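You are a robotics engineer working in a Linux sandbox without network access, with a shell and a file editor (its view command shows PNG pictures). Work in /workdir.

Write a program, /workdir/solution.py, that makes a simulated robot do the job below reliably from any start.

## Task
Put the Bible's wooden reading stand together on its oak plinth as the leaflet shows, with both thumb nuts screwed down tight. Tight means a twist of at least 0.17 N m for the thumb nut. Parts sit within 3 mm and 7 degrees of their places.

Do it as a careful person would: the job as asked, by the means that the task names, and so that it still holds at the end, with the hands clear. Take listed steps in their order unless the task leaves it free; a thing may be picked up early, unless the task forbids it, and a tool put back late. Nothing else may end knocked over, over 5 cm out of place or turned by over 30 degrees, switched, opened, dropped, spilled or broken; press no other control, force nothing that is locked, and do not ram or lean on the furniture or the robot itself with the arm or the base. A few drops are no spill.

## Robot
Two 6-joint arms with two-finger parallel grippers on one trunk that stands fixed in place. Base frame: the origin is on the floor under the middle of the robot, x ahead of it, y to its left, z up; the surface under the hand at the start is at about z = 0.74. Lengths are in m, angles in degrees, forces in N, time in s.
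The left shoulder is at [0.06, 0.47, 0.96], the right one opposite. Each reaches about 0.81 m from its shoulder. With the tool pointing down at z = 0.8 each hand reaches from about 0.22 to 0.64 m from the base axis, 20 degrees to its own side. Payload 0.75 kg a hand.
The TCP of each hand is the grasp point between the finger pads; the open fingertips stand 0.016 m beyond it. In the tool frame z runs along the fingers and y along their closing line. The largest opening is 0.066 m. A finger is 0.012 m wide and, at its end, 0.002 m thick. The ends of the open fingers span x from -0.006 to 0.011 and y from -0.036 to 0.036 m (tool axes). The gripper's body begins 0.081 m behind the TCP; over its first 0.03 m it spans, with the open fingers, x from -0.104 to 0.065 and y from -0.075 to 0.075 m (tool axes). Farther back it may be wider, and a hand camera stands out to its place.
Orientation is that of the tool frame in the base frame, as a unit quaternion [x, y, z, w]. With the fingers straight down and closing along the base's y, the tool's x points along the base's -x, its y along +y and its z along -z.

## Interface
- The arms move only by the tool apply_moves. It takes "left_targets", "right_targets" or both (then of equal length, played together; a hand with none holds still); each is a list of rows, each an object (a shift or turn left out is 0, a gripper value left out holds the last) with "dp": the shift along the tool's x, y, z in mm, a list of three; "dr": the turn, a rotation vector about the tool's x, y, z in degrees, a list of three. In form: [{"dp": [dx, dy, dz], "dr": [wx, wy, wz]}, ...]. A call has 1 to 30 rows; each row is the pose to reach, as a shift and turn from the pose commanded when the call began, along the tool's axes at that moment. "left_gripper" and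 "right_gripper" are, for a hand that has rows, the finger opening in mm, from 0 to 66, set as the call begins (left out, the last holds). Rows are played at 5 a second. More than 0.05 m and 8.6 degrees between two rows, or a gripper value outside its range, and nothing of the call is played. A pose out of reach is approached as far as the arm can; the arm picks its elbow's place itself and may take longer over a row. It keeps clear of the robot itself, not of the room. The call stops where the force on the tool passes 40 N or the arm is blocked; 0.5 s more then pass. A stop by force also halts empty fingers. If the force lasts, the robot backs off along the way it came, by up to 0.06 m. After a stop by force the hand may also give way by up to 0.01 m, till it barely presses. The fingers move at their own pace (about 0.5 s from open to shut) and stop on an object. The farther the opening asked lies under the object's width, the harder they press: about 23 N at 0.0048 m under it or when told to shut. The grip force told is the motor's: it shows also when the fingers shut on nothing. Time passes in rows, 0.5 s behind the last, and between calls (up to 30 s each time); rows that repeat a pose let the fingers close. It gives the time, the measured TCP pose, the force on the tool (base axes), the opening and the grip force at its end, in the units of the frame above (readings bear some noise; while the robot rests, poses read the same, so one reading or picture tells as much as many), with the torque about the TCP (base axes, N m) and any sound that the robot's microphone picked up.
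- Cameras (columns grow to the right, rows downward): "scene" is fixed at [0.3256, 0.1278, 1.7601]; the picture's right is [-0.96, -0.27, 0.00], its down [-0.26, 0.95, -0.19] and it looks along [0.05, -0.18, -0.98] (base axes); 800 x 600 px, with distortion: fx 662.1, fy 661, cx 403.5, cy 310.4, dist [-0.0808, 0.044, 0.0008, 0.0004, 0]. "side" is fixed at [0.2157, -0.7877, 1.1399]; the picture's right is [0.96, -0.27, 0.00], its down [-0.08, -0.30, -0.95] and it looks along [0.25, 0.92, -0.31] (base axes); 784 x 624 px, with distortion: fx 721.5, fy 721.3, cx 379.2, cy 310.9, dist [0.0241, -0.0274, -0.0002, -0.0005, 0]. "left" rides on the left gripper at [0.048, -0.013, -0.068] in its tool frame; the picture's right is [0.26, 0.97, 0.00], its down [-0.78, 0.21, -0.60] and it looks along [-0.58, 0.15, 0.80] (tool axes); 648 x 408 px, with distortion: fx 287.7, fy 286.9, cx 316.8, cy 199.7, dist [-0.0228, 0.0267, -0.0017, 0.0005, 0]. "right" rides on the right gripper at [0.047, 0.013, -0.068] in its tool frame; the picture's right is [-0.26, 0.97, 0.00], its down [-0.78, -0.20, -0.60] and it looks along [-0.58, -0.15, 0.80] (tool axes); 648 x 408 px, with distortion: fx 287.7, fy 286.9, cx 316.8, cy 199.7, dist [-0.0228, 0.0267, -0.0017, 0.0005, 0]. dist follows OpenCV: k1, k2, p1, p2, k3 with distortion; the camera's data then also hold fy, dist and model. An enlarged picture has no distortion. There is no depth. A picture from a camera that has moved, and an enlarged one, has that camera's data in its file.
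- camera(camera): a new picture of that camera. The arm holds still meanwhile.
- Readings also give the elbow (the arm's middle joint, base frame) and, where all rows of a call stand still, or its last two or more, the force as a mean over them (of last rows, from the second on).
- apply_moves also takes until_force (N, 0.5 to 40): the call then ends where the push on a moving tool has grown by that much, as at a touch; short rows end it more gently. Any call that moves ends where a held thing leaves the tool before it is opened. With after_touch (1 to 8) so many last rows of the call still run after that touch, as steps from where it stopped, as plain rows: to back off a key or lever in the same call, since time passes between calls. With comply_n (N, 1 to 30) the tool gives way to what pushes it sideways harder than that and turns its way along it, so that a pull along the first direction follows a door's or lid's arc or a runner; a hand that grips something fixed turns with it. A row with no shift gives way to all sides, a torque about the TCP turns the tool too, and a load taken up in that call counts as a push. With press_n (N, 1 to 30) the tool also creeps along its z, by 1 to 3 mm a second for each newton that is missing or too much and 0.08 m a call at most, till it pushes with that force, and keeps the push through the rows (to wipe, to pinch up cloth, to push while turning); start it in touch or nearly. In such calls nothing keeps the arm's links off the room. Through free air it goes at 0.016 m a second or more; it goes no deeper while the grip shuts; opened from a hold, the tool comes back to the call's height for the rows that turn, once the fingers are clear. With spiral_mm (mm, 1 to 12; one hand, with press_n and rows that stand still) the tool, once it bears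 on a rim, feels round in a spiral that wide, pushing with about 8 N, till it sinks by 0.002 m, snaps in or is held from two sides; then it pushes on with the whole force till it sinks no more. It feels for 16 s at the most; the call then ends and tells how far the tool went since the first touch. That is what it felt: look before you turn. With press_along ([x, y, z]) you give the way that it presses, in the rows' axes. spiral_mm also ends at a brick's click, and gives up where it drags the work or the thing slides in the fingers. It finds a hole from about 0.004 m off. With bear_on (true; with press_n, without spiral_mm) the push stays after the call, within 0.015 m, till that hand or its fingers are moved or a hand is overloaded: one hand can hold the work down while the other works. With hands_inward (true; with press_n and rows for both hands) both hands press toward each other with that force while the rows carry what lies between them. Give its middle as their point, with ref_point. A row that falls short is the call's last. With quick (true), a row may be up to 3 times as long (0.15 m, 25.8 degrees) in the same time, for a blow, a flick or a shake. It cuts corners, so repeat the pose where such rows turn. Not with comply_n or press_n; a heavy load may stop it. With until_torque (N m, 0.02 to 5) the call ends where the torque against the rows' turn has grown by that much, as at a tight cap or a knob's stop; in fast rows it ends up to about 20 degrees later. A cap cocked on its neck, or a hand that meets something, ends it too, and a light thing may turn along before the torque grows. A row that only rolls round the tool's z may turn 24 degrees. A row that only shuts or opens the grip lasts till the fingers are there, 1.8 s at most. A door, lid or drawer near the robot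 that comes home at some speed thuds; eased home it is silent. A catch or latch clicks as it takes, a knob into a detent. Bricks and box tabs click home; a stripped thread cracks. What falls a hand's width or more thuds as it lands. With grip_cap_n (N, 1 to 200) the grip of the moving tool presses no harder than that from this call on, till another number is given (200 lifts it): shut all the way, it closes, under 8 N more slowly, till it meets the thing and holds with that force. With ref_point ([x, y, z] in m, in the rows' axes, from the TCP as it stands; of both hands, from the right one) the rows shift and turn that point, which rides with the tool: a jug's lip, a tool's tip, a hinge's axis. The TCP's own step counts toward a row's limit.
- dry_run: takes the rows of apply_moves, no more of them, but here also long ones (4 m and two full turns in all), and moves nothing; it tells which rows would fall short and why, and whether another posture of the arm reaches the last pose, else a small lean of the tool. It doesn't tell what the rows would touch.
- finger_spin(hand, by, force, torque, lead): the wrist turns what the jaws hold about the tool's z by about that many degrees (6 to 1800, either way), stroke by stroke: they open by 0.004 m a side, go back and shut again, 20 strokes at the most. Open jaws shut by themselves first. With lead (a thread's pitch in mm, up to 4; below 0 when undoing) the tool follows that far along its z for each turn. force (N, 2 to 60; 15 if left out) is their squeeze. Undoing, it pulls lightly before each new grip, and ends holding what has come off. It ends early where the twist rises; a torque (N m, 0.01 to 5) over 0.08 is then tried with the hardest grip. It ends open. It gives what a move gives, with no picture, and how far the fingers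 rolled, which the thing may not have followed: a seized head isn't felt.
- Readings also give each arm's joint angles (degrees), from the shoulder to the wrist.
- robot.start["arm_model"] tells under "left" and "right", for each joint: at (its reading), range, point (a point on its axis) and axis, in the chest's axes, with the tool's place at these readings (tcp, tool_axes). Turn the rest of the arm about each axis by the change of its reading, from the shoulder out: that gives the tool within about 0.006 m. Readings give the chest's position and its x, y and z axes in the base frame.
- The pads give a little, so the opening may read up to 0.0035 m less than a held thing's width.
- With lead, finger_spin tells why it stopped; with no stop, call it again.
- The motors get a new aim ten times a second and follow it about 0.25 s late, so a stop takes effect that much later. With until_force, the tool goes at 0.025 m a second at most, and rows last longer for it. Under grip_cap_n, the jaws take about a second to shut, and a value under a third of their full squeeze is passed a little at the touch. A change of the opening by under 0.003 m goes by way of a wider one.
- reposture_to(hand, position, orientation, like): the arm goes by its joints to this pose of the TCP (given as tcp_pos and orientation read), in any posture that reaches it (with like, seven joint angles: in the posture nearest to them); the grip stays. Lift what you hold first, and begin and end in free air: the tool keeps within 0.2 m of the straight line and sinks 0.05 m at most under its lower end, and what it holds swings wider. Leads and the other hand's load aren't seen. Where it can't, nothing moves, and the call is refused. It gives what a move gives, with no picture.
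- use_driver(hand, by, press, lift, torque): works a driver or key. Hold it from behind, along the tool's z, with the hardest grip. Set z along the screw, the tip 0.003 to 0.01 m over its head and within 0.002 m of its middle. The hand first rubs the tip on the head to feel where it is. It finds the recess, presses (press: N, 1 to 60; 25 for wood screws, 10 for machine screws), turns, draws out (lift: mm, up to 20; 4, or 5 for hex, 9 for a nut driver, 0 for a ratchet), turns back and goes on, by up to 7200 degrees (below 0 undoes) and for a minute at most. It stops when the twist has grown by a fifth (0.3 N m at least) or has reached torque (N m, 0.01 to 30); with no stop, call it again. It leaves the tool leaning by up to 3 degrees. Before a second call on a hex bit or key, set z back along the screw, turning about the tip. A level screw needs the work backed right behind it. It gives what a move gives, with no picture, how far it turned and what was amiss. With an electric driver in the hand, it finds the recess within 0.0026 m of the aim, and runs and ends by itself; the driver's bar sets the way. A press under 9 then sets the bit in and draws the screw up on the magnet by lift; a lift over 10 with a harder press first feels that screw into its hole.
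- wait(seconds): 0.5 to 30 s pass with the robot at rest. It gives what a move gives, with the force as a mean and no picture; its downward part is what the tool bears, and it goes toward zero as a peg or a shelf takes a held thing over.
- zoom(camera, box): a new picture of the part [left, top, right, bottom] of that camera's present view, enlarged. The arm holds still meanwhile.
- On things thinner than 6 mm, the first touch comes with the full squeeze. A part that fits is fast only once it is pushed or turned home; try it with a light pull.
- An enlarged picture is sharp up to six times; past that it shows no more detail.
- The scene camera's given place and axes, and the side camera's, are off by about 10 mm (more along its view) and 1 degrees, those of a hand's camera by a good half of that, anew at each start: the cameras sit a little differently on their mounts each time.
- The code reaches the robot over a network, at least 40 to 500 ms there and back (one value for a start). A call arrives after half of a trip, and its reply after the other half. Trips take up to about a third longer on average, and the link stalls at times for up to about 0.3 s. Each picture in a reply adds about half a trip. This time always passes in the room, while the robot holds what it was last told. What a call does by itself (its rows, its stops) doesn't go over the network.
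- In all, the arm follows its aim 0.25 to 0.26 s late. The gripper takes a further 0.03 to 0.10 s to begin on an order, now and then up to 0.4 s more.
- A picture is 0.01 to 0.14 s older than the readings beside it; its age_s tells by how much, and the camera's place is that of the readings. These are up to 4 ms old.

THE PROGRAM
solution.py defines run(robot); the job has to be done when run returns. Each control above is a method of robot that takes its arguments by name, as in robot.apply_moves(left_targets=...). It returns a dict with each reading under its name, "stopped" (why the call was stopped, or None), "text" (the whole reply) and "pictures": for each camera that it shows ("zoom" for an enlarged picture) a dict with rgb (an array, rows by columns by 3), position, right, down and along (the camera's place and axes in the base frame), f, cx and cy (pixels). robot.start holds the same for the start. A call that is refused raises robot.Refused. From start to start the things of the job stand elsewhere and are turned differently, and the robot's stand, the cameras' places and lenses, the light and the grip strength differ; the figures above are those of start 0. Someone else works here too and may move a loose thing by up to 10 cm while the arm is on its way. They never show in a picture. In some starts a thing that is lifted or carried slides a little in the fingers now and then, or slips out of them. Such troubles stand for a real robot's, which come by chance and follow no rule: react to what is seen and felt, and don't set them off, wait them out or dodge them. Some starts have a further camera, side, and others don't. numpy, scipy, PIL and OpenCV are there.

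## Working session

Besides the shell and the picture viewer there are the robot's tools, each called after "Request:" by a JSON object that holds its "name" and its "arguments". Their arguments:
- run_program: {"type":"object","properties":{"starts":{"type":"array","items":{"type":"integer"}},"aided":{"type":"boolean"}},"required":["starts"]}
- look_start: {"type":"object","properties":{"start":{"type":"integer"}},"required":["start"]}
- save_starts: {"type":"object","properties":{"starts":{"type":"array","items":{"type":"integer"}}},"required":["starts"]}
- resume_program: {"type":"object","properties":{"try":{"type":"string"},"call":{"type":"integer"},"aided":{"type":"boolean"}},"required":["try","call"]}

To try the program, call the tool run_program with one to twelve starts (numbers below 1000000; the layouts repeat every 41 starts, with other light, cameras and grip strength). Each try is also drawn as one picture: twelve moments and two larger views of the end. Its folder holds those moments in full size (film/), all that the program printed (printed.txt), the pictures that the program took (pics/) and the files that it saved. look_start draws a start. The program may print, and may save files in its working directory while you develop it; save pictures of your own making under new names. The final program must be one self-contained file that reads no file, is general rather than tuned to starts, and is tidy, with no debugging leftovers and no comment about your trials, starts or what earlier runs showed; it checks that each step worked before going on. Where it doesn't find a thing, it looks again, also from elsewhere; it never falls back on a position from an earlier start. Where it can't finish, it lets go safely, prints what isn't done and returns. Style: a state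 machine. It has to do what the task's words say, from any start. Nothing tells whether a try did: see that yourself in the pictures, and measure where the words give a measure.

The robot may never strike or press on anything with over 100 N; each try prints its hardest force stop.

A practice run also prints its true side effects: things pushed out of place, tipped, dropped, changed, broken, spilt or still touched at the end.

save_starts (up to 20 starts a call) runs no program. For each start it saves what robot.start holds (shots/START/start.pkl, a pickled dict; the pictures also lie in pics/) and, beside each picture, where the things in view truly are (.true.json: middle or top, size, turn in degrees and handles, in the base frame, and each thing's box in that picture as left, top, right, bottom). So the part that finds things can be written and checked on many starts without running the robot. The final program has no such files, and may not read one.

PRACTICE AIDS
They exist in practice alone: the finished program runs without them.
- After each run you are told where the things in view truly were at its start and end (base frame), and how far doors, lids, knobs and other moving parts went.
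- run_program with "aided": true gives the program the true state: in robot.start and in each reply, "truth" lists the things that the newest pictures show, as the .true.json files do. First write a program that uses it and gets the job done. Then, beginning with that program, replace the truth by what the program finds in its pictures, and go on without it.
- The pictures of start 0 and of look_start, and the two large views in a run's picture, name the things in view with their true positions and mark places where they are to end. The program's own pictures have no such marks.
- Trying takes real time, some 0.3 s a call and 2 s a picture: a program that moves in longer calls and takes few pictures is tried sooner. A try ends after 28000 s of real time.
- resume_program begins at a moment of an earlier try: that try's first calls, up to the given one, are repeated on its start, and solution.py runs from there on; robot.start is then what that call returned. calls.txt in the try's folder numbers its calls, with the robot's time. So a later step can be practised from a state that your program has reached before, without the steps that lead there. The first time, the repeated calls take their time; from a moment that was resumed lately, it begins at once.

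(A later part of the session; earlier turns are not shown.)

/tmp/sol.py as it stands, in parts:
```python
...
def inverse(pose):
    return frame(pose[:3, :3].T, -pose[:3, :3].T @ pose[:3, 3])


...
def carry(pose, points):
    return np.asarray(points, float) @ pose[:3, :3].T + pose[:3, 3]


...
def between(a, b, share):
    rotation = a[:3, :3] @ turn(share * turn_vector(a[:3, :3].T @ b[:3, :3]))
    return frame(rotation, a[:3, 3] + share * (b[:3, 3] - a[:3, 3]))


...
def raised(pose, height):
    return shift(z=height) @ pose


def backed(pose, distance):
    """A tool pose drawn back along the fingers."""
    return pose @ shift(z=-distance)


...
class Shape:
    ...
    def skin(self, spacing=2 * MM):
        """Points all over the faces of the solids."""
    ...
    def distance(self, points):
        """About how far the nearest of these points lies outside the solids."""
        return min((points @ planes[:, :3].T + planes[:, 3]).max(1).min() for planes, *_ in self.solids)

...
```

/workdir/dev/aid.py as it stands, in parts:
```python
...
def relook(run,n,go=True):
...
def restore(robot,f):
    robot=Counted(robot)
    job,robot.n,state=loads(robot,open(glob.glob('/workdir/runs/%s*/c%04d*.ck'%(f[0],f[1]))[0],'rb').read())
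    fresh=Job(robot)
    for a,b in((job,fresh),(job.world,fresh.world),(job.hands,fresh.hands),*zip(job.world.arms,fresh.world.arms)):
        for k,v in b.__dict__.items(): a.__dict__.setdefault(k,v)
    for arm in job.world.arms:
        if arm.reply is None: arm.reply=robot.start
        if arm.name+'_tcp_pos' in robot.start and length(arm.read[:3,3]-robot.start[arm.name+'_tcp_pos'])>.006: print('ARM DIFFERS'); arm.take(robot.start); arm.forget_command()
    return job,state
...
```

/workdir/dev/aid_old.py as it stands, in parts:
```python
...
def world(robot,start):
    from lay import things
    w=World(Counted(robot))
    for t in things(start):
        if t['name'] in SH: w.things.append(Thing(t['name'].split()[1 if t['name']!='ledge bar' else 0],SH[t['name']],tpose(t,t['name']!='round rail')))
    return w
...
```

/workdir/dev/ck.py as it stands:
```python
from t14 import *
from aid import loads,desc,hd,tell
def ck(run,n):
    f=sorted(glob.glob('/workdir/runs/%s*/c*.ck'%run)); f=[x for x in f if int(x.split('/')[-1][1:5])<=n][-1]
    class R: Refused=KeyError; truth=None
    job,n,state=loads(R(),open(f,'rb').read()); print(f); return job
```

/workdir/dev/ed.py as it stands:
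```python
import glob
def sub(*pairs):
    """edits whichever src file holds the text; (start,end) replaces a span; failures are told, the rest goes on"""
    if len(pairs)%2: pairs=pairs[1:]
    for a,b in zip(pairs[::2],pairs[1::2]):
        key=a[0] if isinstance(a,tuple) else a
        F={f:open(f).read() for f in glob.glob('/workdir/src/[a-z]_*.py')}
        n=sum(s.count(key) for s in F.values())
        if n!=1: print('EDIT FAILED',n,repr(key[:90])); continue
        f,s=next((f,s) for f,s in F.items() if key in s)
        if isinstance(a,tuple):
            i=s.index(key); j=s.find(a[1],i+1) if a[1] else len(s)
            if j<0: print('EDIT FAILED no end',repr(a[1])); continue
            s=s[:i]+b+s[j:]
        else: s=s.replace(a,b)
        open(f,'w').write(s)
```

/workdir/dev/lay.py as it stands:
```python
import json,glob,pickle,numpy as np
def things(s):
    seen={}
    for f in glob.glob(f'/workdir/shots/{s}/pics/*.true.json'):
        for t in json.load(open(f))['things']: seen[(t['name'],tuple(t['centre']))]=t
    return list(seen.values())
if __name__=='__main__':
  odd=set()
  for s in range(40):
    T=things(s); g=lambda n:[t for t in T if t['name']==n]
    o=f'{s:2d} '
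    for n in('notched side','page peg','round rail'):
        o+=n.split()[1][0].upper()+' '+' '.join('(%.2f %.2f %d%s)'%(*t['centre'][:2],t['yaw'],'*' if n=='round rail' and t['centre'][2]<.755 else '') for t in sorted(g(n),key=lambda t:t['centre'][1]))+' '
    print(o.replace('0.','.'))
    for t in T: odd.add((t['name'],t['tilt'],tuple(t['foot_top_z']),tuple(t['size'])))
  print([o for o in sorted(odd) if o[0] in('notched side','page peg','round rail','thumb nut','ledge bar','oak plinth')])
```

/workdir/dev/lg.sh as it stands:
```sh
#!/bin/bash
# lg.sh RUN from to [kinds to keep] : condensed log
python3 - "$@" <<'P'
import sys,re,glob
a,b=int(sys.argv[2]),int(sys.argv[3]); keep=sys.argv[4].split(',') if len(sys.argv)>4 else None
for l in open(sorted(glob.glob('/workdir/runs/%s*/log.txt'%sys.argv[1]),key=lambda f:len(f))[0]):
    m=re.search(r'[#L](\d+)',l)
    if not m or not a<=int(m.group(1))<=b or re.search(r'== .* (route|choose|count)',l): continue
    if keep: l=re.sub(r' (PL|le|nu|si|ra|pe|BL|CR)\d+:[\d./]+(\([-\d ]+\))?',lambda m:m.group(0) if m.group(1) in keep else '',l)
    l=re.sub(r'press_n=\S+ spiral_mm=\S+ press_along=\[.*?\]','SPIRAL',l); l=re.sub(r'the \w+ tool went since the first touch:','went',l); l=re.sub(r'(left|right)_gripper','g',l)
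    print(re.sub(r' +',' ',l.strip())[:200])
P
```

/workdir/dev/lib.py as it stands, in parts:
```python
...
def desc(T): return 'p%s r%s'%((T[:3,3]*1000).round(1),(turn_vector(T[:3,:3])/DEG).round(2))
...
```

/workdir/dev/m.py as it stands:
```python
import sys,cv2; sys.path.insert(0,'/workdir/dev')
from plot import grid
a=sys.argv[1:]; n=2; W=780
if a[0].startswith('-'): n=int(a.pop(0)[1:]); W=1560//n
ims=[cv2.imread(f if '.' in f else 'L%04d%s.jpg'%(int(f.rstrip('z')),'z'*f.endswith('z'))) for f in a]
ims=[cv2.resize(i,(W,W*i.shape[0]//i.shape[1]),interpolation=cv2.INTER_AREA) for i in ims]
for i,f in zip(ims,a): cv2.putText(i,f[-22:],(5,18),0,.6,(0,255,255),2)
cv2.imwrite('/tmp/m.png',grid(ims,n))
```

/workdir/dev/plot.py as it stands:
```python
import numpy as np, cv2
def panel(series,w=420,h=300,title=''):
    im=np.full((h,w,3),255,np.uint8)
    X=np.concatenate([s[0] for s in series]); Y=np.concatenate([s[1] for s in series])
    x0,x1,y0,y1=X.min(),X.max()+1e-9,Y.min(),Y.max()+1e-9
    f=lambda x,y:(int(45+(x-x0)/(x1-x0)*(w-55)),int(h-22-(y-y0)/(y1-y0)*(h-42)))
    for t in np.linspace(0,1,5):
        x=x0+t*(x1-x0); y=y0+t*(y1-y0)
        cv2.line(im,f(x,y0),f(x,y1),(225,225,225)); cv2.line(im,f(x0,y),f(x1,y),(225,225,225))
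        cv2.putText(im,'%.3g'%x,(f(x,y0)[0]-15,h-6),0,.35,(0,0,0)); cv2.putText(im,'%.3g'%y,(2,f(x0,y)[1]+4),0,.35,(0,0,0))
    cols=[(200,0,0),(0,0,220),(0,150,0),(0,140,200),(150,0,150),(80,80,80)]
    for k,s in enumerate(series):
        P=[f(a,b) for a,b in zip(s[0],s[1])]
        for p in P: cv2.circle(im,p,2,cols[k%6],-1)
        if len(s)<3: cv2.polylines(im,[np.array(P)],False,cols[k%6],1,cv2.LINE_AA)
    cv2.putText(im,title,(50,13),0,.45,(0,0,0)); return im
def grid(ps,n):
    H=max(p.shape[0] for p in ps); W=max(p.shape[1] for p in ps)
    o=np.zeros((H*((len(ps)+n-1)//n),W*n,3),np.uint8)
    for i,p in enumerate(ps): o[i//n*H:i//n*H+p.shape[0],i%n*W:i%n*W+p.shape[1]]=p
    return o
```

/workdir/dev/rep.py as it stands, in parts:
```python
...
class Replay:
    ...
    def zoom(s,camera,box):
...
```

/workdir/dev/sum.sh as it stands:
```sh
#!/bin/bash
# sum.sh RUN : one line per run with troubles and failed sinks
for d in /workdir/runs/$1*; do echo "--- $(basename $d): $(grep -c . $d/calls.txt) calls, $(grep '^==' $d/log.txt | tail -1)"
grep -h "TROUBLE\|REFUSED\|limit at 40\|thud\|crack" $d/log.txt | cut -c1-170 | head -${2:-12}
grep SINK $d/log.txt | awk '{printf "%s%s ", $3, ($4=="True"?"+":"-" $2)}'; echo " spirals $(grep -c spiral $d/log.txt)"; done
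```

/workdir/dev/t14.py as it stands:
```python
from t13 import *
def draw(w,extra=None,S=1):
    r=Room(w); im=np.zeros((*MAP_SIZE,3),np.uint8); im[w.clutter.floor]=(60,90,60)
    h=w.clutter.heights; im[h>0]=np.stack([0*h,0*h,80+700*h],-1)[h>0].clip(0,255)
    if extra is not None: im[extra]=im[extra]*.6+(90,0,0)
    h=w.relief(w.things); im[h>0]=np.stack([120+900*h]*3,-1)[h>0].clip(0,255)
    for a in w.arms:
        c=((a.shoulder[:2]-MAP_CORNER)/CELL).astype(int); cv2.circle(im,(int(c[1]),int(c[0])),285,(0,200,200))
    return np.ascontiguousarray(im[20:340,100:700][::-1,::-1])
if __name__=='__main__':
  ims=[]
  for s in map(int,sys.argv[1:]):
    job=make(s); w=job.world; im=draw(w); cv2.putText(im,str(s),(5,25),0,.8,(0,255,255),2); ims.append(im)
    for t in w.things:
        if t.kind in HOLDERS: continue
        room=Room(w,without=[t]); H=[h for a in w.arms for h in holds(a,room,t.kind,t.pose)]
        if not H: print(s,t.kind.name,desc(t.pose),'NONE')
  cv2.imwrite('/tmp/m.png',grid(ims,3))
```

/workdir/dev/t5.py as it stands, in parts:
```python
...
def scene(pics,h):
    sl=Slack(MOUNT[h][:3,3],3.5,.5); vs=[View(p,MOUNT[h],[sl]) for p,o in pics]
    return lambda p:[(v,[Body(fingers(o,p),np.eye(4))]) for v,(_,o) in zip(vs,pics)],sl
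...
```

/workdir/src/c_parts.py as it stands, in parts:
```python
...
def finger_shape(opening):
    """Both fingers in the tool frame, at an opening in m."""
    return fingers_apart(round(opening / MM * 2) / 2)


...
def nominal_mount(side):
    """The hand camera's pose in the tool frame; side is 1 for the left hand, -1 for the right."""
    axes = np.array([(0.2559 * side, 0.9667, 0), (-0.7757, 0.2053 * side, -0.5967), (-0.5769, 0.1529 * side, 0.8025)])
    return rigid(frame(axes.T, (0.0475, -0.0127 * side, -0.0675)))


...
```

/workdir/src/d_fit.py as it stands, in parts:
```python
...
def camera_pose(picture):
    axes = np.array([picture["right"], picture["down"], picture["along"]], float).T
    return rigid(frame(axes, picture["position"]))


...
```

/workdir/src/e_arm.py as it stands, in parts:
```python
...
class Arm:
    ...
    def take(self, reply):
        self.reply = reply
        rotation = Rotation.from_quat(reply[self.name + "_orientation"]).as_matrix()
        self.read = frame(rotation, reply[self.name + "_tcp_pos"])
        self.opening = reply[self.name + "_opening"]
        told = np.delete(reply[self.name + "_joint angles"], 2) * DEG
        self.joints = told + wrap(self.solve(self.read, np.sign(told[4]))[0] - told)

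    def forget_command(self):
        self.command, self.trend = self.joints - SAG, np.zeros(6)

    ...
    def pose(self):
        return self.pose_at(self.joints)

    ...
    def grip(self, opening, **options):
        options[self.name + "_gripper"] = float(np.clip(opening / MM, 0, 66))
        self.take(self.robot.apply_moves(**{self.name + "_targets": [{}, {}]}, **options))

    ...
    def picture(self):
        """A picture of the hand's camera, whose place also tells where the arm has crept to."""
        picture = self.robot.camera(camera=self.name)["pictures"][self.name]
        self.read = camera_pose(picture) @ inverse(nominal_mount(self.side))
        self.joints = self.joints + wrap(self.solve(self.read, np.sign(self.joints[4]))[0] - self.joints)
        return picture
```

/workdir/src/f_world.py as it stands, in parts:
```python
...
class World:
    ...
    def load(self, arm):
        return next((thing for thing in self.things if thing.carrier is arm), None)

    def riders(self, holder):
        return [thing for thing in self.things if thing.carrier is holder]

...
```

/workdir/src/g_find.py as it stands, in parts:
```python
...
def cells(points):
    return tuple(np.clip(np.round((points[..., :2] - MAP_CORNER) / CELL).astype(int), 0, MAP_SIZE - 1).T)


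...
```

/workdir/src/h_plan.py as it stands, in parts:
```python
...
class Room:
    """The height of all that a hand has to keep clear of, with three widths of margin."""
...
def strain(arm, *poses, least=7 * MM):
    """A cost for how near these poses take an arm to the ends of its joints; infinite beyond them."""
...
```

```bash
cd /workdir/dev; cat > /tmp/e.py <<'E'
from ed import sub
sub('''        self.take(robot.start)
        self.forget_command()
''','''        self.take(robot.start)
        self.forget_command()
        self.told_mount = inverse(self.read) @ camera_pose(robot.start["pictures"][name])
''',
'''        self.read = camera_pose(picture) @ inverse(nominal_mount(self.side))
''','''        self.read = camera_pose(picture) @ inverse(self.told_mount)
''',
'''            arm.grip(opening)
            pictures.append((arm.picture(), finger_shape(arm.opening)))
''','''            arm.grip(opening)
            read = arm.read
            pictures.append((arm.picture(), finger_shape(arm.opening)))
            arm.told_mount = between(arm.told_mount, inverse(read) @ camera_pose(pictures[-1][0]), 0.35)
''')
E
./py /tmp/e.py
python3 - <<'E'
s=open('/workdir/dev/aid.py').read()
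s=s.replace("""    fresh=Job(robot)
""","""    st=robot.start; robot.start=dict(st,pictures=pickle.load(open('/workdir/shots/0/start.pkl','rb'))['pictures']); fresh=Job(robot); robot.start=st
    for a in fresh.world.arms: a.told_mount=nominal_mount(a.side)
""")
open('/workdir/dev/aid.py','w').write(s)
E
./sum.sh 036 30; cat > /tmp/t.py <<'E'
from ck import *
for run,n in(('036_start14',630),('036_start21',520)):
    job=ck(run,n); w=job.world
    for t in w.things: print(t.kind.name,desc(t.pose),t.carrier and getattr(t.carrier,'name',None))
    im=draw(w,job.keep_free); cv2.imwrite('/tmp/%s.png'%run,cv2.resize(im,None,fx=1.6,fy=1.6,interpolation=cv2.INTER_NEAREST))
cv2.imwrite('/tmp/m.png',np.vstack([cv2.imread('/tmp/036_start%d.png'%s) for s in(14,21)]))
E
./py /tmp/t.py
```

```text
--- 036_start14: 746 calls, == #746 1163s/1143s search nu
!! #225 TROUBLE the ledge bar does not go into its place
!! #346 TROUBLE the ledge bar does not go into its place
!! #469 TROUBLE the ledge bar does not go into its place
!! #629 TROUBLE no hand can get at the thumb nut
!! #649 TROUBLE there is no way on for the thumb nut
!! #683 TROUBLE no hand can get at the thumb nut
!! #700 TROUBLE no hand can get at the thumb nut
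!! #745 TROUBLE the thumb nut is not to be found
le-#133 le-#142 le-#153 le-#163 le-#173 le-#185 le-#198 le-#207 le-#216 le-#224 le-#251 le-#260 le-#269 le-#279 le-#290 le-#300 le-#312 le-#321 le-#333 le-#345 le-#371 le-#383 le-#393 le-#402 le-#414 le-#426 le-#435 le-#447 le-#459 le-#468 le+ nu-#555 nu+  spirals 0
--- 036_start21: 545 calls, == #545 784s/787s search ra
!! #516 TROUBLE no hand can get at the round rail
!! #524 TROUBLE no hand can get at the round rail
!! #531 TROUBLE no hand can get at the round rail
!! #538 TROUBLE no hand can get at the round rail
!! #545 TROUBLE no hand can get at the round rail
le+ nu+ nu+ si+ si+ si+ ra-#462 ra+ ra+  spirals 2
--- 036_start32: 725 calls, == #725 1110s/1010s report pe
!! #644 TROUBLE the page peg has left the left hand
!! #672 TROUBLE the right camera does not show the page peg where it should be
!! #716 TROUBLE the right camera does not show the page peg where it should be
le+ nu+ nu+ si+ si+ ra+ ra+ ra+ pe+ pe+  spirals 1
--- 036_start5: 1058 calls, == #1058 1986s/1626s search pe
!! #802 TROUBLE the page peg does not go into its place
!! #839 TROUBLE the right arm was stopped in row 5 (right hand): the force on the tool passed its limit at 46 N (the readings are from after the stop); the commanded pose
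!! #876 TROUBLE the right camera does not show the page peg where it should be
!! #994 TROUBLE the page peg does not go into its place
   #1055 1983s n2 r [ 440.5 -277.4  799.7] F[2 1 0] o11.4 tz-0.12 stopped in row 2 (right hand): the force on the tool passed its limit at 40 N (the readings are from aft
!! #1055 TROUBLE the right arm was stopped in row 2 (right hand): the force on the tool passed its limit at 40 N (the readings are from after the stop); the commanded pos
le+ nu+ nu+ si+ si-#500 si-#511 si-#523 si-#533 si+ ra+ ra+ ra+ pe-#737 pe-#750 pe-#758 pe-#767 pe-#776 pe-#784 pe-#792 pe-#801 pe-#821 pe-#835 pe-#927 pe-#938 pe-#948 pe-#959 pe-#967 pe-#976 pe-#984 pe-#993 pe-#1048  spirals 10
/workdir/runs/036_start14/c0629_recover.ck
plinth p[ 458.7 -276.1  740. ] r[ 0.    0.   90.92] None
rail cradle p[355.1  41.4 740. ] r[ 0.    0.   88.79] None
round rail p[403.1  40.6 760.6] r[-0.2   0.11 88.55] None
ledge bar p[ 517.3 -274.8  758.8] r[  0.97  -1.01 -88.73] None
thumb nut p[ 518.2 -377.1  773. ] r[ 1.68  0.6  90.92] None
thumb nut p[233.   19.1 740. ] r[ 0.  0. -0.] None
round rail p[254.4  44.  748. ] r[ 0.    0.   89.24] None
round rail p[ 280.7 -328.4  748. ] r[  0.     0.   111.82] None
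parts block p[517.5  75.4 740. ] r[  0.     0.   -81.23] None
notched side p[528.2  11.4 745.9] r[  0.62   0.51 -81.18] None
page peg p[536.1 139.4 746. ] r[ -0.06   1.67 -81.21] None
notched side p[519.   70.5 746.1] r[  0.53   0.57 -81.08] None
page peg p[480.4 130.8 746. ] r[  0.52   0.31 -81.22] None
/workdir/runs/036_start21/c0517_search.ck
plinth p[ 486.7 -322.2  740. ] r[ 0.    0.   91.18] None
parts block p[597.9  35.5 740. ] r[  0.     0.   -88.46] None
rail cradle p[429.8  36.  740. ] r[ 0.    0.   90.08] None
round rail p[ 494.6 -322.9  794.5] r[-12.06  11.43 -88.35] None
notched side p[ 464.8 -238.2  746.7] r[-0.48  0.04 91.27] None
notched side p[ 468.2 -408.1  747.8] r[-0.59 -0.35 91.27] None
page peg p[625.1  96.9 745.9] r[  0.78  -0.08 -88.46] None
page peg p[568.9  95.6 746. ] r[  0.65   0.17 -88.46] None
ledge bar p[ 545.2 -321.5  759.2] r[ 0.24  0.01 91.33] None
thumb nut p[ 542.7 -219.2  772.9] r[-1.08 -0.67 91.17] None
thumb nut p[ 546.7 -423.2  774.1] r[-1.03 -0.31 91.17] None
round rail p[ 460.9 -322.2  828.7] r[ -0.18  -0.18 -88.82] None
```

View /tmp/m.png

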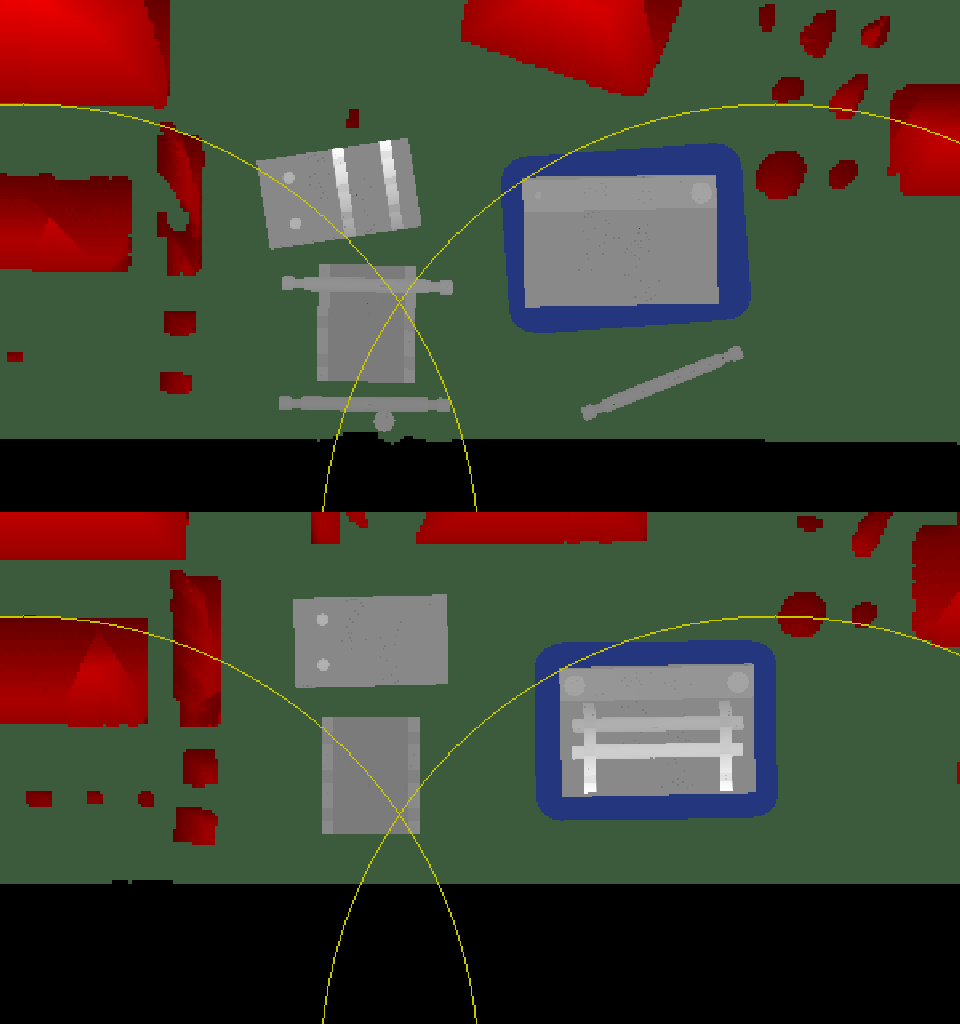

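```bash
cd /workdir/dev; ./lg.sh 036_start21 505 532 ra | head -50; cd ../runs/036_start21; ls pics | tail -8; ls L05[123]*
```

```text
#505 767s n2 r [ 454.4 -320.3 858.5] F[3 2 3] o14.4 tz0.01
#506 768s n4 r [ 454.8 -319. 852.8] F[2 1 4] o14.4 tz0.04
#507 770s n4 r [ 454.4 -319.3 845.4] F[3 1 5] o14.4 tz0.03
#508 771s n4 r [ 454.7 -318.9 843.2] F[-2 0 14] o14.4 tz0.03
#509 772s n4 r [ 453.5 -318.6 837.4] F[-2 0 10] o14.4 tz0.02
#510 774s n3 r [ 453.5 -318.5 837.1] F[ 0 1 17] o14.4 tz0.08
SINK #510 ra True [ 0.1 -0.9 21.8] [-1.1 1.3 0.4]
#512 775s n2 r [ 453.3 -318.5 837.2] F[-2 0 9] o14.4 tz0.00
#513 776s n2 r [ 453.4 -318.3 835.6] F[3 1 2] o31.5 tz-0.05 g=32.0
#514 778s n7 r [ 452.3 -318.7 883.9] F[-1 0 -8] o31.5 tz-0.01
L516 r ok 2.5s ra107:0.62/0.7(9 -11 -0) ra201:0.74/0.8(8 -10 -0)
== #516 778s/729s check ra
!! #516 TROUBLE no hand can get at the round rail
== #516 778s/730s recover ra
#517 784s n15 r [ 319.7 -562.6 1034.8] F[10 -3 2] o31.5 tz-0.03
== #517 784s/733s search ra
L519 S ok 1.7s ra213:0.60/0.8(9 -11 -1) ra213:0.73/0.8(8 -10 -1)
L520 S ok 2.6s
L521 S ok 1.9s
== #524 784s/746s make_way ra
!! #524 TROUBLE no hand can get at the round rail
== #524 784s/746s recover ra
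== #524 784s/746s search ra
L526 S ok 1.7s ra213:0.59/0.7(9 -11 -1) ra213:0.74/0.8(8 -10 -1)
L527 S ok 2.1s
L528 S ok 1.7s
== #531 784s/758s make_way ra
!! #531 TROUBLE no hand can get at the round rail
== #531 784s/759s recover ra
== #531 784s/759s search ra
592_zoom.json
592_zoom.png
593_zoom.json
593_zoom.png
594_zoom.json
594_zoom.png
595_zoom.json
595_zoom.png
L0516.jpg
L0516z.jpg
L0519.jpg
L0520.jpg
L0521.jpg
L0526.jpg
L0527.jpg
L0528.jpg
L0533.jpg
L0534.jpg
L0535.jpg
```

```bash
cd /workdir/runs/036_start21; ls pics | tail -32 | grep png; ls film; python3 - <<'E'
import cv2,glob
f=sorted(glob.glob('pics/*scene.png'))[-1]; a=cv2.imread(f); z=cv2.imread(sorted(glob.glob('pics/*zoom.png'))[-1]); z2=cv2.imread(sorted(glob.glob('pics/*zoom.png'))[-2])
import numpy as np
cv2.imwrite('/tmp/m.png',np.hstack([a,cv2.resize(z,(800,600))]))
E
```

```text
580_zoom.png
581_zoom.png
582_scene.png
583_zoom.png
584_zoom.png
585_zoom.png
586_zoom.png
587_zoom.png
588_zoom.png
589_scene.png
590_zoom.png
591_zoom.png
592_zoom.png
593_zoom.png
594_zoom.png
595_zoom.png
00_0s.png
01_36s.png
02_74s.png
03_111s.png
04_159s.png
05_227s.png
06_291s.png
07_410s.png
08_571s.png
09_706s.png
10_790s.png
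11_809s.png
```

View /tmp/m.png

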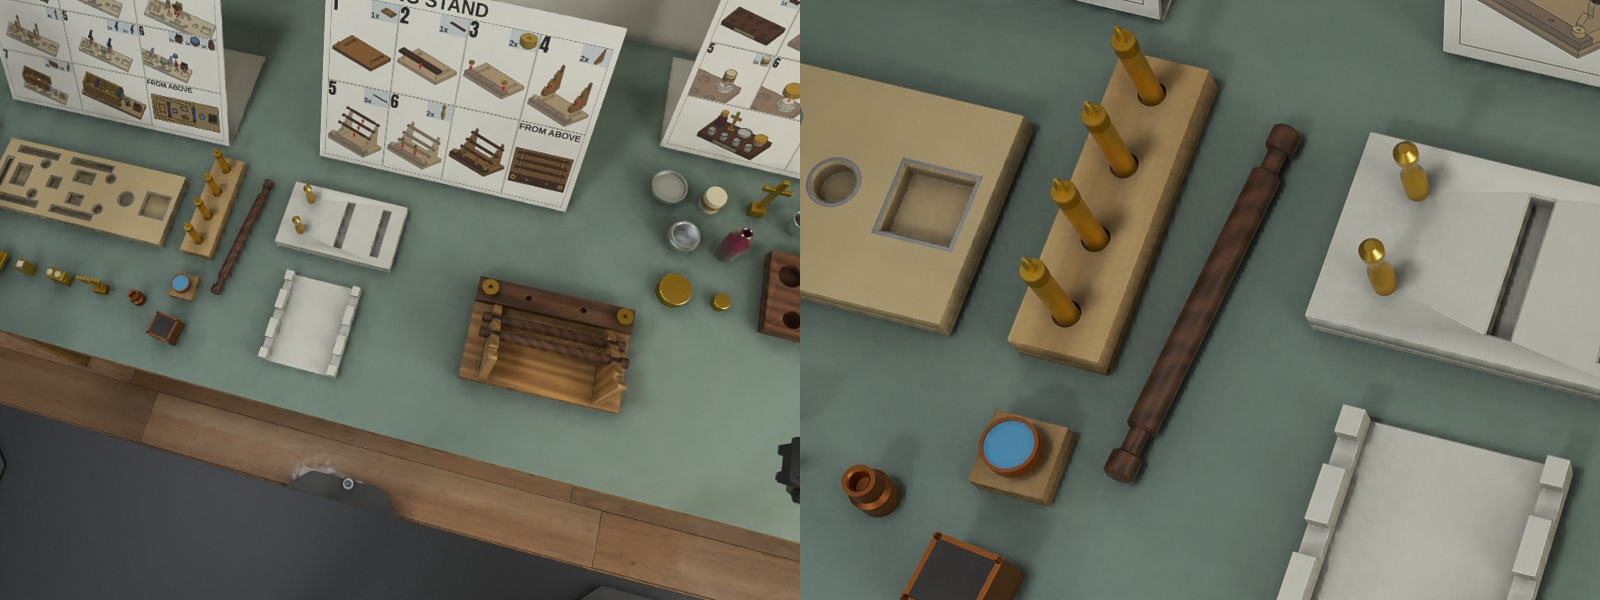

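```bash
cd /workdir/dev; cat > /tmp/t.py <<'E'
from ck import *
from lay import things
for t in things(21):
    if t['centre'][1]>0.1: print(t['name'],np.round(t['centre'],3),t.get('size'),t.get('turn_deg',t.get('yaw')))
job=ck('036_start21',516); w=job.world
job=ck('036_start21',530); w=job.world
part=[t for t in w.all(rail_kind) if t.carrier is None]
print([desc(t.pose) for t in w.all(rail_kind)])
job=ck('036_start21',300); w=job.world
part=[t for t in w.all(rail_kind) if t.pose[1,3]>.15][0]; print(desc(part.pose))
room=Room(w,without=[part]); arm=w.left
H=room.heights; i0,j0=cells(np.array([.40,.15])); i1,j1=cells(np.array([.68,.32]))
for i in range(i1,i0,-4): print('%.3f'%(MAP_CORNER[0]+i*CELL),' '.join('%3d'%(H[i,j]/MM) for j in range(j1,j0,-3)))
print('     ',' '.join('%3d'%((MAP_CORNER[1]+j*CELL)/MM) for j in range(j1,j0,-3)))
res=[]
for g in rail_kind.cramped_grasps:
  for way in rail_kind.alike:
    tool=part.pose@way@g.pose
    if tool[2,2]>-.4 or abs(tool[2,1])>.6: continue
    s=strain(arm,tool,raised(tool,.045),backed(tool,.06))
    if s==np.inf: continue
    f,p=finger_shape(g.opening).skin(6*MM),PALM.skin(12*MM)
    a=min(room.gap(carry(backed(tool,b),f),FINE) for b in(0,.02,.05)); b=min(room.gap(carry(backed(tool,b),p),NEAR) for b in(0,.02,.05))
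    res.append((min(a-1.2*MM,b-NEAR),a,b,(carry(tool,PADS)).round(3),tool[:3,2].round(2),tool[:3,1].round(2)))
res.sort(key=lambda r:-r[0]); print(len(res))
for r in res[:12]: print(r)
E
./py /tmp/t.py
```

```text
page peg [0.562 0.105 0.775] [0.013, 0.013, 0.058] -90.0
page peg [0.618 0.105 0.775] [0.013, 0.013, 0.058] -90.0
round rail [0.534 0.197 0.748] [0.212, 0.016, 0.016] -6.0
bronze altar [0.353 0.259 0.758] [0.038, 0.038, 0.036] -97.0
wash basin [0.427 0.259 0.757] [0.03, 0.03, 0.022] -90.0
basin rest [0.427 0.259 0.747] [0.04, 0.04, 0.014] -90.0
pillar [0.504 0.259 0.786] [0.012, 0.012, 0.08] -90.0
/workdir/runs/036_start21/c0516_recover.ck
/workdir/runs/036_start21/c0524_make_way.ck
['p[ 494.7 -323.   794.3] r[-11.89  11.59 -88.19]', 'p[ 460.9 -322.2  828.5] r[  0.15   0.15 -88.76]', 'p[543.8 186.  748. ] r[  0.     0.   173.93]']
/workdir/runs/036_start21/c0296_approach.ck
p[542.9 186.7 748. ] r[  0.     0.   174.11]
0.680   0   0   0   0   0   0  19  39  39   0   0   0   0   0   0   0   0   0   0   0   0   0   0   0   0   0   0   0   0
0.672   0   0   0   0   0   0  19  50  50 107  39  29  29  29  29  29  19   0   0   0   0   0   0   0   0   0   0   0   0
0.664   0   0   0   0   0   0  19  50  59  70  70  50  50  39  39  39  39   0   0   0   0   0   0   0   0   0   0   0   0
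0.656   0   0   0   0   0   0   0  29  39  70  79  79  79  50  50  50  50   0   0   0   0   0   0   0   0   0   0   0   0
0.648   0   0   0   0   0   0  19  29  39  59  79 100 100  59  50  50  50   0   0   0   0   0   0   0   0   0   0   0   0
0.640   0   0   0   0   0   0  19  29  39  59  59 100 109  59  59  59  59   0   0   0   0   0   0   0   0   0   0   0   0
0.632   0   0   0   0   0   0   0  39  39  59  70  79 100 100  70  70  70   0   0   0   0   0   0   0   0   0   0   0   0
0.624  19   0   0   0   0   0   0  39  50  59  70  79  90 109  79  70  79   0   0   0   0   0   0   0   0   0   0   0   0
0.616  39   0   0   0   0   0   0  39  50  70  70  79  90 109  79  79  79   0   0   0   0   0   0   0   0   0   0   0   0
0.608  39   0   0   0   0   0   0  29  39  70  79  90 100 100 115  90  90   0   0   0   0   0   0   0   0   0   0   0   0
0.600  50   0   0   0   0   0   0  29  39  59  70 100 100 109 115  90 100   0   0   0   0   0   0   0   0   0   0   0   0
0.592  59   0   0   0   0   0   0  29  39  59  70  79 100 119 115 100 100   0   0   0   0   0   0   0   0   0   0   0   0
0.584  70   0   0   0   0   0   0  39  50  59  70  79  90 119 115 107 103   0   0   0   0   0   0   0   0   0   0   0   0
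0.576  79   0   0   0   0   0   0  39  50  59  70  79  90 100 115 107 103   0   0   0   0   0   0   0   0   0   0   0   0
0.568  79   0   0   0   0   0   0  39  50  70  79  90  90 109 109 107 103   0   0   0   0   0   0   0   0   0   0   0   0
0.560  90   0   0   0   0   0   0  29  39  70  79 100 100 109 115 107 103   0   0   0   0   0   0   0   0   0   0   0   0
0.552 100   0   0   0   0   0   0  29  39  59  70 100 109 119 115 107 103   0   0   0   0   0   0   0   0   0   0   0   0
0.544 107   0   0   0   0   0   0  29  39  59  70  79  90 119 115 107 103   0   0   0   0   0   0   0   0   0   0   0   0
0.536 107   0   0   0   0   0   0  39  50  59  59  79  90 109 115 107 103   0   0   0   0   0   0   0   0   0   0   0   0
0.528 107   0   0   0   0   0   0  39  50  70  70  79  90 109 115  50  50   0   0   0   0   0   0   0   0   0   0   0   0
0.520 107   0   0   0   0   0   0   0  50  70  79  90  90  59  59  39  29   0   0   0   0   0   0   0   0   0   0   0   0
0.512 107   0   0   0   0   0   0   0  39  59  79  70  70  59  50  39  39   0   0   0   0   0   0   0   0   0   0   0   0
0.504 107   0   0   0   0   0   0   0  39  59  70  70  59  50  50  39 103   0   0   0   0   0   0   0   0   0   0   0   0
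0.496 103   0   0   0   0   0   0   0  39  59  70  59  59  50  50  39 103   0   0   0   0   0   0   0   0   0   0   0   0
0.488   0   0   0   0   0   0   0   0   0   0   0   0   0   0   0   0   0   0   0   0   0   0   0   0   0   0   0   0   0
0.480   0   0   0   0   0   0   0   0   0   0   0   0   0   0   0   0   0   0   0   0   0   0   0   0   0   0   0   0   0
0.472   0   0   0   0   0   0   0   0   0   0   0   0   0   0   0   0   0   0   0   0   0   0   0   0   0   0   0   0   0
0.464   0   0   0   0   0   0   0   0   0   0   0   0   0   0   0   0   0   0   0   0   0   0   0   0   0   0   0   0   0
0.456   0   0   0   0   0   0   0   0   0  29  29  29  29  29  29   0   0   0   0   0   0   0   0   0   0   0   0   0   0
0.448   0   0   0   0   0   0   0   0   0  39  50  50  50  50  50  50   0   0   0   0   0   0   0   0   0   0   0   0   0
0.440   0   0   0   0   0   0   0   0   0  39  50  59  70  70  70  70   0   0   0   0   0   0   0   0   0   0   0   0   0
0.432   0   0   0   0   0   0   0   0   0  39  50  70  79  90  90  79   0   0   0   0   0   0   0   0   0   0   0   0   0
0.424   0   0   0   0   0   0   0   0   0  39  50  70  79 100 100 100   0   0   0   0   0   0   0   0   0   0   0   0   0
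0.416   0   0   0   0   0   0   0   0   0   0   0  70  70   0   0   0   0   0   0   0   0   0   0   0   0   0   0   0   0
0.408  39  39   0   0   0   0   0   0   0   0   0   0   0   0   0   0   0   0   0   0   0   0   0   0   0   0   0   0   0
      319 313 307 301 295 289 283 277 271 265 259 253 248 242 236 230 224 218 212 206 200 194 188 182 176 170 164 158 152
587
(-0.0017509897105325509, 0.0015822739709955291, 0.006249010289467449, array([0.509, 0.189, 0.754]), array([ 0.52,  0.17, -0.84]), array([0.1 , 0.96, 0.26]))
(-0.002482104077290097, 0.0015822739709956402, 0.005517895922709903, array([0.444, 0.196, 0.753]), array([ 0.03,  0.26, -0.97]), array([0.1 , 0.96, 0.26]))
(-0.002482104077290097, 0.0015822739709956402, 0.005517895922709903, array([0.444, 0.196, 0.753]), array([ 0.03,  0.26, -0.97]), array([-0.1 , -0.96, -0.26]))
(-0.002591444559967314, -0.0013914445599673142, 0.011288133057712924, array([0.541, 0.184, 0.753]), array([ 0.31,  0.45, -0.84]), array([-0.09, -0.86, -0.5 ]))
(-0.002591444559967314, -0.0013914445599673142, 0.0191081313220256, array([0.511, 0.187, 0.753]), array([ 0.31,  0.45, -0.84]), array([-0.09, -0.86, -0.5 ]))
(-0.002591444559967314, -0.0013914445599673142, 0.011288133057712924, array([0.476, 0.191, 0.753]), array([ 0.31,  0.45, -0.84]), array([-0.09, -0.86, -0.5 ]))
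(-0.002591444559967314, -0.0013914445599673142, 0.011288133057712924, array([0.446, 0.194, 0.753]), array([-0.21,  0.51, -0.84]), array([0.09, 0.86, 0.5 ]))
(-0.002591444559967314, -0.0013914445599673142, 0.01801244909897326, array([0.442, 0.194, 0.753]), array([ 0.31,  0.45, -0.84]), array([-0.09, -0.86, -0.5 ]))
(-0.002598085748096189, -0.0013980857480961895, 0.021947445674590393, array([0.478, 0.191, 0.752]), array([ 0.05,  0.5 , -0.87]), array([0.09, 0.86, 0.5 ]))
(-0.002598085748096189, -0.0013980857480961895, 0.021283390327147766, array([0.444, 0.194, 0.752]), array([ 0.05,  0.5 , -0.87]), array([0.09, 0.86, 0.5 ]))
(-0.0025980857480963, -0.0013980857480963005, 0.008092113504665766, array([0.539, 0.184, 0.754]), array([ 0.54,  0.38, -0.75]), array([0.09, 0.86, 0.5 ]))
(-0.0025980857480963, -0.0013980857480963005, 0.01372488227565316, array([0.513, 0.187, 0.752]), array([ 0.05,  0.5 , -0.87]), array([0.09, 0.86, 0.5 ]))
```

```bash
cd /workdir/dev; ./lg.sh 036_start5 685 760 PL,pe | cut -c1-190
```

```text
#685 1257s n4 r [ 333.2 -204.3 872.4] F[2 1 6] o14.5 tz0.02
#686 1258s n4 r [ 333.1 -203.1 871.4] F[-2 1 14] o14.5 tz0.09
#687 1260s n3 r [ 333.1 -202.8 871.4] F[-1 1 17] o14.5 tz0.08
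SINK #687 ra True [-0.2 -0. 21.7] [-0.8 1.9 0.3]
#689 1262s n2 r [ 333. -202.6 871.5] F[ 4 5 10] o14.5 tz0.08
#690 1264s n2 r [ 333. -202.6 871.6] F[4 2 1] o31.7 tz-0.02 g=32.0
#691 1266s n7 r [ 331.9 -204.5 920. ] F[-1 1 -8] o31.7 tz0.02
L693 r ok 3.5s PL170:0.82/1.0(6 1 0)
== #693 1266s/1001s check ra
== #693 1266s/1002s approach pe l[1 0 53 t35 c2.9]
#694 1274s n15 r [ 313.8 -579.4 1034.6] F[10 -2 2] o31.7 tz0.05
#695 1280s n22 l [547.1 193.6 846.4] F[-14 12 2] o28.6 tz0.11 g=28.8
#696 1281s n2 l [548.9 198.4 847.9] F[-4 3 -5] o28.6 tz-0.13
L697 l ok 0.9s pe14:0.86/0.8(5 4 -0) pe15:0.90/0.8(5 4 -0)
== #697 1281s/1007s pick pe
#698 1283s n4 l [568.7 216.2 824.8] F[ 3 -3 5] o28.6 tz0.23
L699 l ok 0.8s pe10:0.83/0.8(5 4 -0)
#700 1286s n3 l [572.9 223. 812.9] F[-4 2 4] o28.6 tz0.22
#701 1287s n2 l [575.2 223.3 809.1] F[-9 7 3] o28.6 tz0.21
#702 1288s n2 l [575.5 224.6 806.7] F[-14 12 3] o28.6 tz-0.23
#703 1290s n2 l [576.4 226.9 804.8] F[-5 3 2] o28.6 tz-0.02
#704 1291s n2 l [576.9 227.3 805.1] F[ 3 -3 -1] o28.6 tz0.04
#705 1292s n2 l [577.4 226.8 804.8] F[ 15 -12 0] o11.7 tz0.25 g=0.0
#706 1294s n6 l [576.4 227.7 828.6] F[ 7 -4 -7] o11.7 tz-0.21
L707 l ok 0.9s pe6:0.92/0.8(5 4 -1) HOLD p[ 7.9 -0.1 58. ] r[ 0.03 -144.89 -0.06]
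== #707 1294s/1015s hand_over pe r[3 0 24 t48 c2.7] at p[400. -2.9 887.7] r[-5.08 5.04 89.92]
#708 1297s n2 l [576.3 227.9 835.2] F[ 3 -3 -8] o11.7 tz-0.21
#709 1303s n28 l [455.1 84.2 870.1] F[ 16 -12 -2] o11.7 tz-0.11
#710 1308s n19 l [394.3 12. 942. ] F[ 7 -7 -4] o11.7 tz0.09
L711 l ok 1.2s PL122:0.80/1.0(7 2 0) pe6:0.95/0.9(7 3 -1) HOLD p[ 7.9 -0.2 58.5] r[ -0.02 -143.68 0.07]
#712 1313s n19 r [394.9 -65.7 965. ] F[-10 -9 0] o28.6 tz0.28 g=28.8
L713 r ok 1.2s PL55:0.81/1.0(7 1 0) pe55:0.97/1.0(6 2 -2)
#714 1317s n6 r [392.3 -26.6 926.9] F[ -9 -10 0] o28.6 tz0.15
L715 r ok 1.2s PL77:0.84/1.0(7 1 0) pe36:0.92/0.9(7 1 -1)
#716 1319s n2 r [391.2 -17.5 919.9] F[ -9 -11 1] o28.6 tz0.16
#717 1320s n2 r [392.8 -15.4 917.5] F[ -9 -10 2] o28.6 tz0.23
#718 1322s n2 r [393.3 -12.3 917. ] F[-6 -7 1] o28.6 tz0.22
#719 1323s n2 r [393.2 -12. 916.7] F[ -9 -10 0] o11.7 tz0.02 g=0.0
#720 1324s n2 l [394.2 12.6 944. ] F[ 7 -6 -1] o11.7 tz-0.21
#721 1327s n2 l [393.6 13.3 943.7] F[-3 2 -1] o28.6 tz0.23 g=28.8
#722 1330s n11 l [ 394.1 71.7 1015.3] F[ 9 -9 0] o28.6 tz0.18
#723 1331s n2 r [393.7 -11. 916.5] F[-6 -6 0] o11.7 tz0.01 g=0.0
#724 1336s n19 l [ 322. 571.7 1030.3] F[10 4 2] o28.6 tz0.00
L725 r ok 1.3s PL43:0.90/1.0(7 0 0) pe24:0.66/0.9(7 2 -0) HOLD p[12.6 0.1 26.4] r[ -0.06 -131.99 0.03]
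== #725 1336s/1040s insert pe
#726 1340s n13 r [ 452.7 -270.2 815.2] F[2 1 3] o11.7 tz-0.07
L727 r ok 1.4s PL123:0.86/0.7(6 2 0) pe24:0.69/0.8(6 2 -2) HOLD p[12.5 0.1 26.2] r[ -0.03 -131.97 -0.04]
#728 1343s n2 r [ 450. -270.2 805.6] F[-1 -1 4] o11.7 tz0.04
L729 r ok 1.4s PL105:0.85/0.7(6 2 0) pe24:0.72/0.8(7 2 -1) HOLD p[12.3 0. 25.9] r[ -0.01 -132.03 -0.04]
#730 1346s n2 r [ 449.7 -270.2 805.1] F[0 0 4] o11.7 tz0.10
#731 1347s n2 r [ 449. -270.5 803.5] F[2 0 3] o11.7 tz0.24
#732 1348s n2 r [ 449.4 -272.3 802. ] F[2 0 3] o11.7 tz0.27
#733 1350s n4 r [ 448.1 -272.3 796.9] F[0 0 4] o11.7 tz0.25
#734 1352s n4 r [ 449.5 -271.7 795.6] F[-5 -3 9] o11.7 tz0.06
#735 1353s n4 r [ 449.8 -271.8 795.3] F[-11 -4 15] o11.7 tz0.04
#736 1355s n2 r [ 449.7 -271.8 795.3] F[ 1 -2 6] o11.7 tz0.02
#737 1372s n2 r [ 449.4 -271.5 794.9] F[ 4 0 10] o11.7 tz0.27 SPIRAL went [0.0001, 0.0003, -0.0005]
SINK #737 pe False [ 0.3 -0.4 15.9] [0.4 0.8 9. ]
#738 1374s n3 r [ 447.7 -274.5 797. ] F[10 2 -2] o11.7 tz-0.22
#739 1375s n3 r [ 447.3 -275.9 800.8] F[ 9 2 -3] o11.7 tz-0.12
L740 r ok 1.3s PL86:0.86/0.6(6 2 0) pe27:0.66/0.7(7 1 -1) HOLD p[12.3 -0. 25.1] r[ 0.16 -130.91 -0.32]
#741 1378s n2 r [ 445.6 -274.1 798. ] F[-9 -2 5] o11.7 tz0.01
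#742 1379s n2 r [ 448.4 -272.7 799.9] F[-11 -2 4] o11.7 tz-0.05
#743 1380s n2 r [ 448.9 -272.5 800.1] F[-10 -2 4] o11.7 tz0.05
#744 1382s n2 r [ 449. -272.8 800.5] F[-11 -2 4] o11.7 tz-0.24
#745 1383s n2 r [ 449.2 -272. 798.8] F[-11 -2 4] o11.7 tz-0.07
#746 1385s n4 r [ 449. -271.4 796.6] F[-4 -1 3] o11.7 tz0.25
#747 1386s n4 r [ 449.5 -271.1 795.1] F[-2 -2 7] o11.7 tz0.20
#748 1388s n4 r [ 449.6 -271.4 794.8] F[-10 -4 13] o11.7 tz-0.02
#749 1390s n2 r [ 449.5 -271.4 794.9] F[-2 -1 2] o11.7 tz-0.17
#750 1407s n2 r [ 449.6 -271.4 794.1] F[-3 -1 13] o11.4 tz-0.18 SPIRAL went [-0.0001, 0.0003, -0.0005]
SINK #750 pe False [ 0.1 -0.6 13.4] [0.9 0.5 8.9]
#751 1409s n3 r [ 445.4 -273.3 796.4] F[12 2 -1] o11.4 tz-0.22
#752 1410s n3 r [ 443.2 -274.1 796.5] F[-2 0 -2] o11.4 tz-0.07
L753 r ok 1.5s PL84:0.84/0.7(7 1 0) pe30:0.70/0.7(7 1 -1) HOLD p[12.3 -0. 24.4] r[ 0.3 -129.46 -0.63]
#754 1413s n2 r [ 446.3 -270.5 797.8] F[-11 -1 5] o11.4 tz-0.03
#755 1414s n2 r [ 448.8 -269.3 800.2] F[-11 -1 4] o11.4 tz-0.01
#756 1415s n2 r [ 449.8 -269.5 797. ] F[1 0 3] o11.4 tz0.23
#757 1417s n4 r [ 450.4 -269.2 795.9] F[ 1 -1 6] o11.4 tz0.20
#758 1419s n4 r [ 450.6 -269.2 795.7] F[-5 -2 12] o11.4 tz0.01
SINK #758 pe False [ 0.3 -0. 12.7] [ 1.3 0.5 11.5]
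#759 1420s n3 r [ 449.6 -269.2 803.9] F[ 9 2 -3] o11.4 tz-0.24
#760 1422s n2 r [ 449.1 -272.3 803.8] F[ 8 2 -4] o11.4 tz-0.20
```

```bash
cd /workdir/runs/036_start5; python3 ../../dev/m.py -2 729 740 L0753.jpg film/08*.png; ls film; cd ../../dev; cat > /tmp/t.py <<'E'
from aid import *
w,arm,t=relook('036_start5',740,False)
pe=w.load(arm); pl=w.all(plinth_kind)[0]
print('tool in plinth',desc(inverse(pl.pose)@arm.pose), (inverse(pl.pose)@arm.pose)[:3,:3].round(2))
for dz in (0,-6,-15):
  T=raised(arm.pose,dz*MM)
  for t in w.riders(pl)+[pl]:
    f=carry(inverse(t.pose)@T,finger_shape(arm.opening).skin(2*MM)); p=carry(inverse(t.pose)@T,PALM.skin(4*MM))
    print(dz,t.kind.name,'%.1f %.1f'%(t.shape.distance(f)/MM,t.shape.distance(p)/MM))
E
./py /tmp/t.py
```

```text
00_0s.png
01_48s.png
02_123s.png
03_198s.png
04_305s.png
05_481s.png
06_750s.png
07_941s.png
08_1160s.png
09_1427s.png
10_1844s.png
11_1987s.png
tool in plinth p[-58.  -59.7  61.6] r[-157.95  -20.31  -69.6 ] [[ 0.65  0.26  0.71]
 [ 0.17 -0.97  0.19]
 [ 0.74 -0.   -0.67]]
0 round rail 18.8 16.6
0 round rail 10.1 21.4
0 notched side 18.7 34.1
0 notched side 118.6 140.6
0 ledge bar 17.4 36.2
0 thumb nut 14.2 35.4
0 thumb nut 127.9 156.9
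0 round rail 31.5 18.7
0 plinth 20.7 39.9
-6 round rail 18.8 15.8
-6 round rail 9.4 20.7
-6 notched side 14.9 31.3
-6 notched side 118.6 140.6
-6 ledge bar 11.4 32.5
-6 thumb nut 9.9 32.0
-6 thumb nut 127.8 156.8
-6 round rail 31.6 18.7
-6 plinth 16.3 37.7
-15 round rail 18.7 15.0
-15 round rail 8.7 19.1
-15 notched side 10.4 27.8
-15 notched side 118.6 140.6
-15 ledge bar 2.4 29.3
-15 thumb nut 3.7 27.9
-15 thumb nut 127.5 156.5
-15 round rail 32.6 18.7
-15 plinth 10.1 33.5
```

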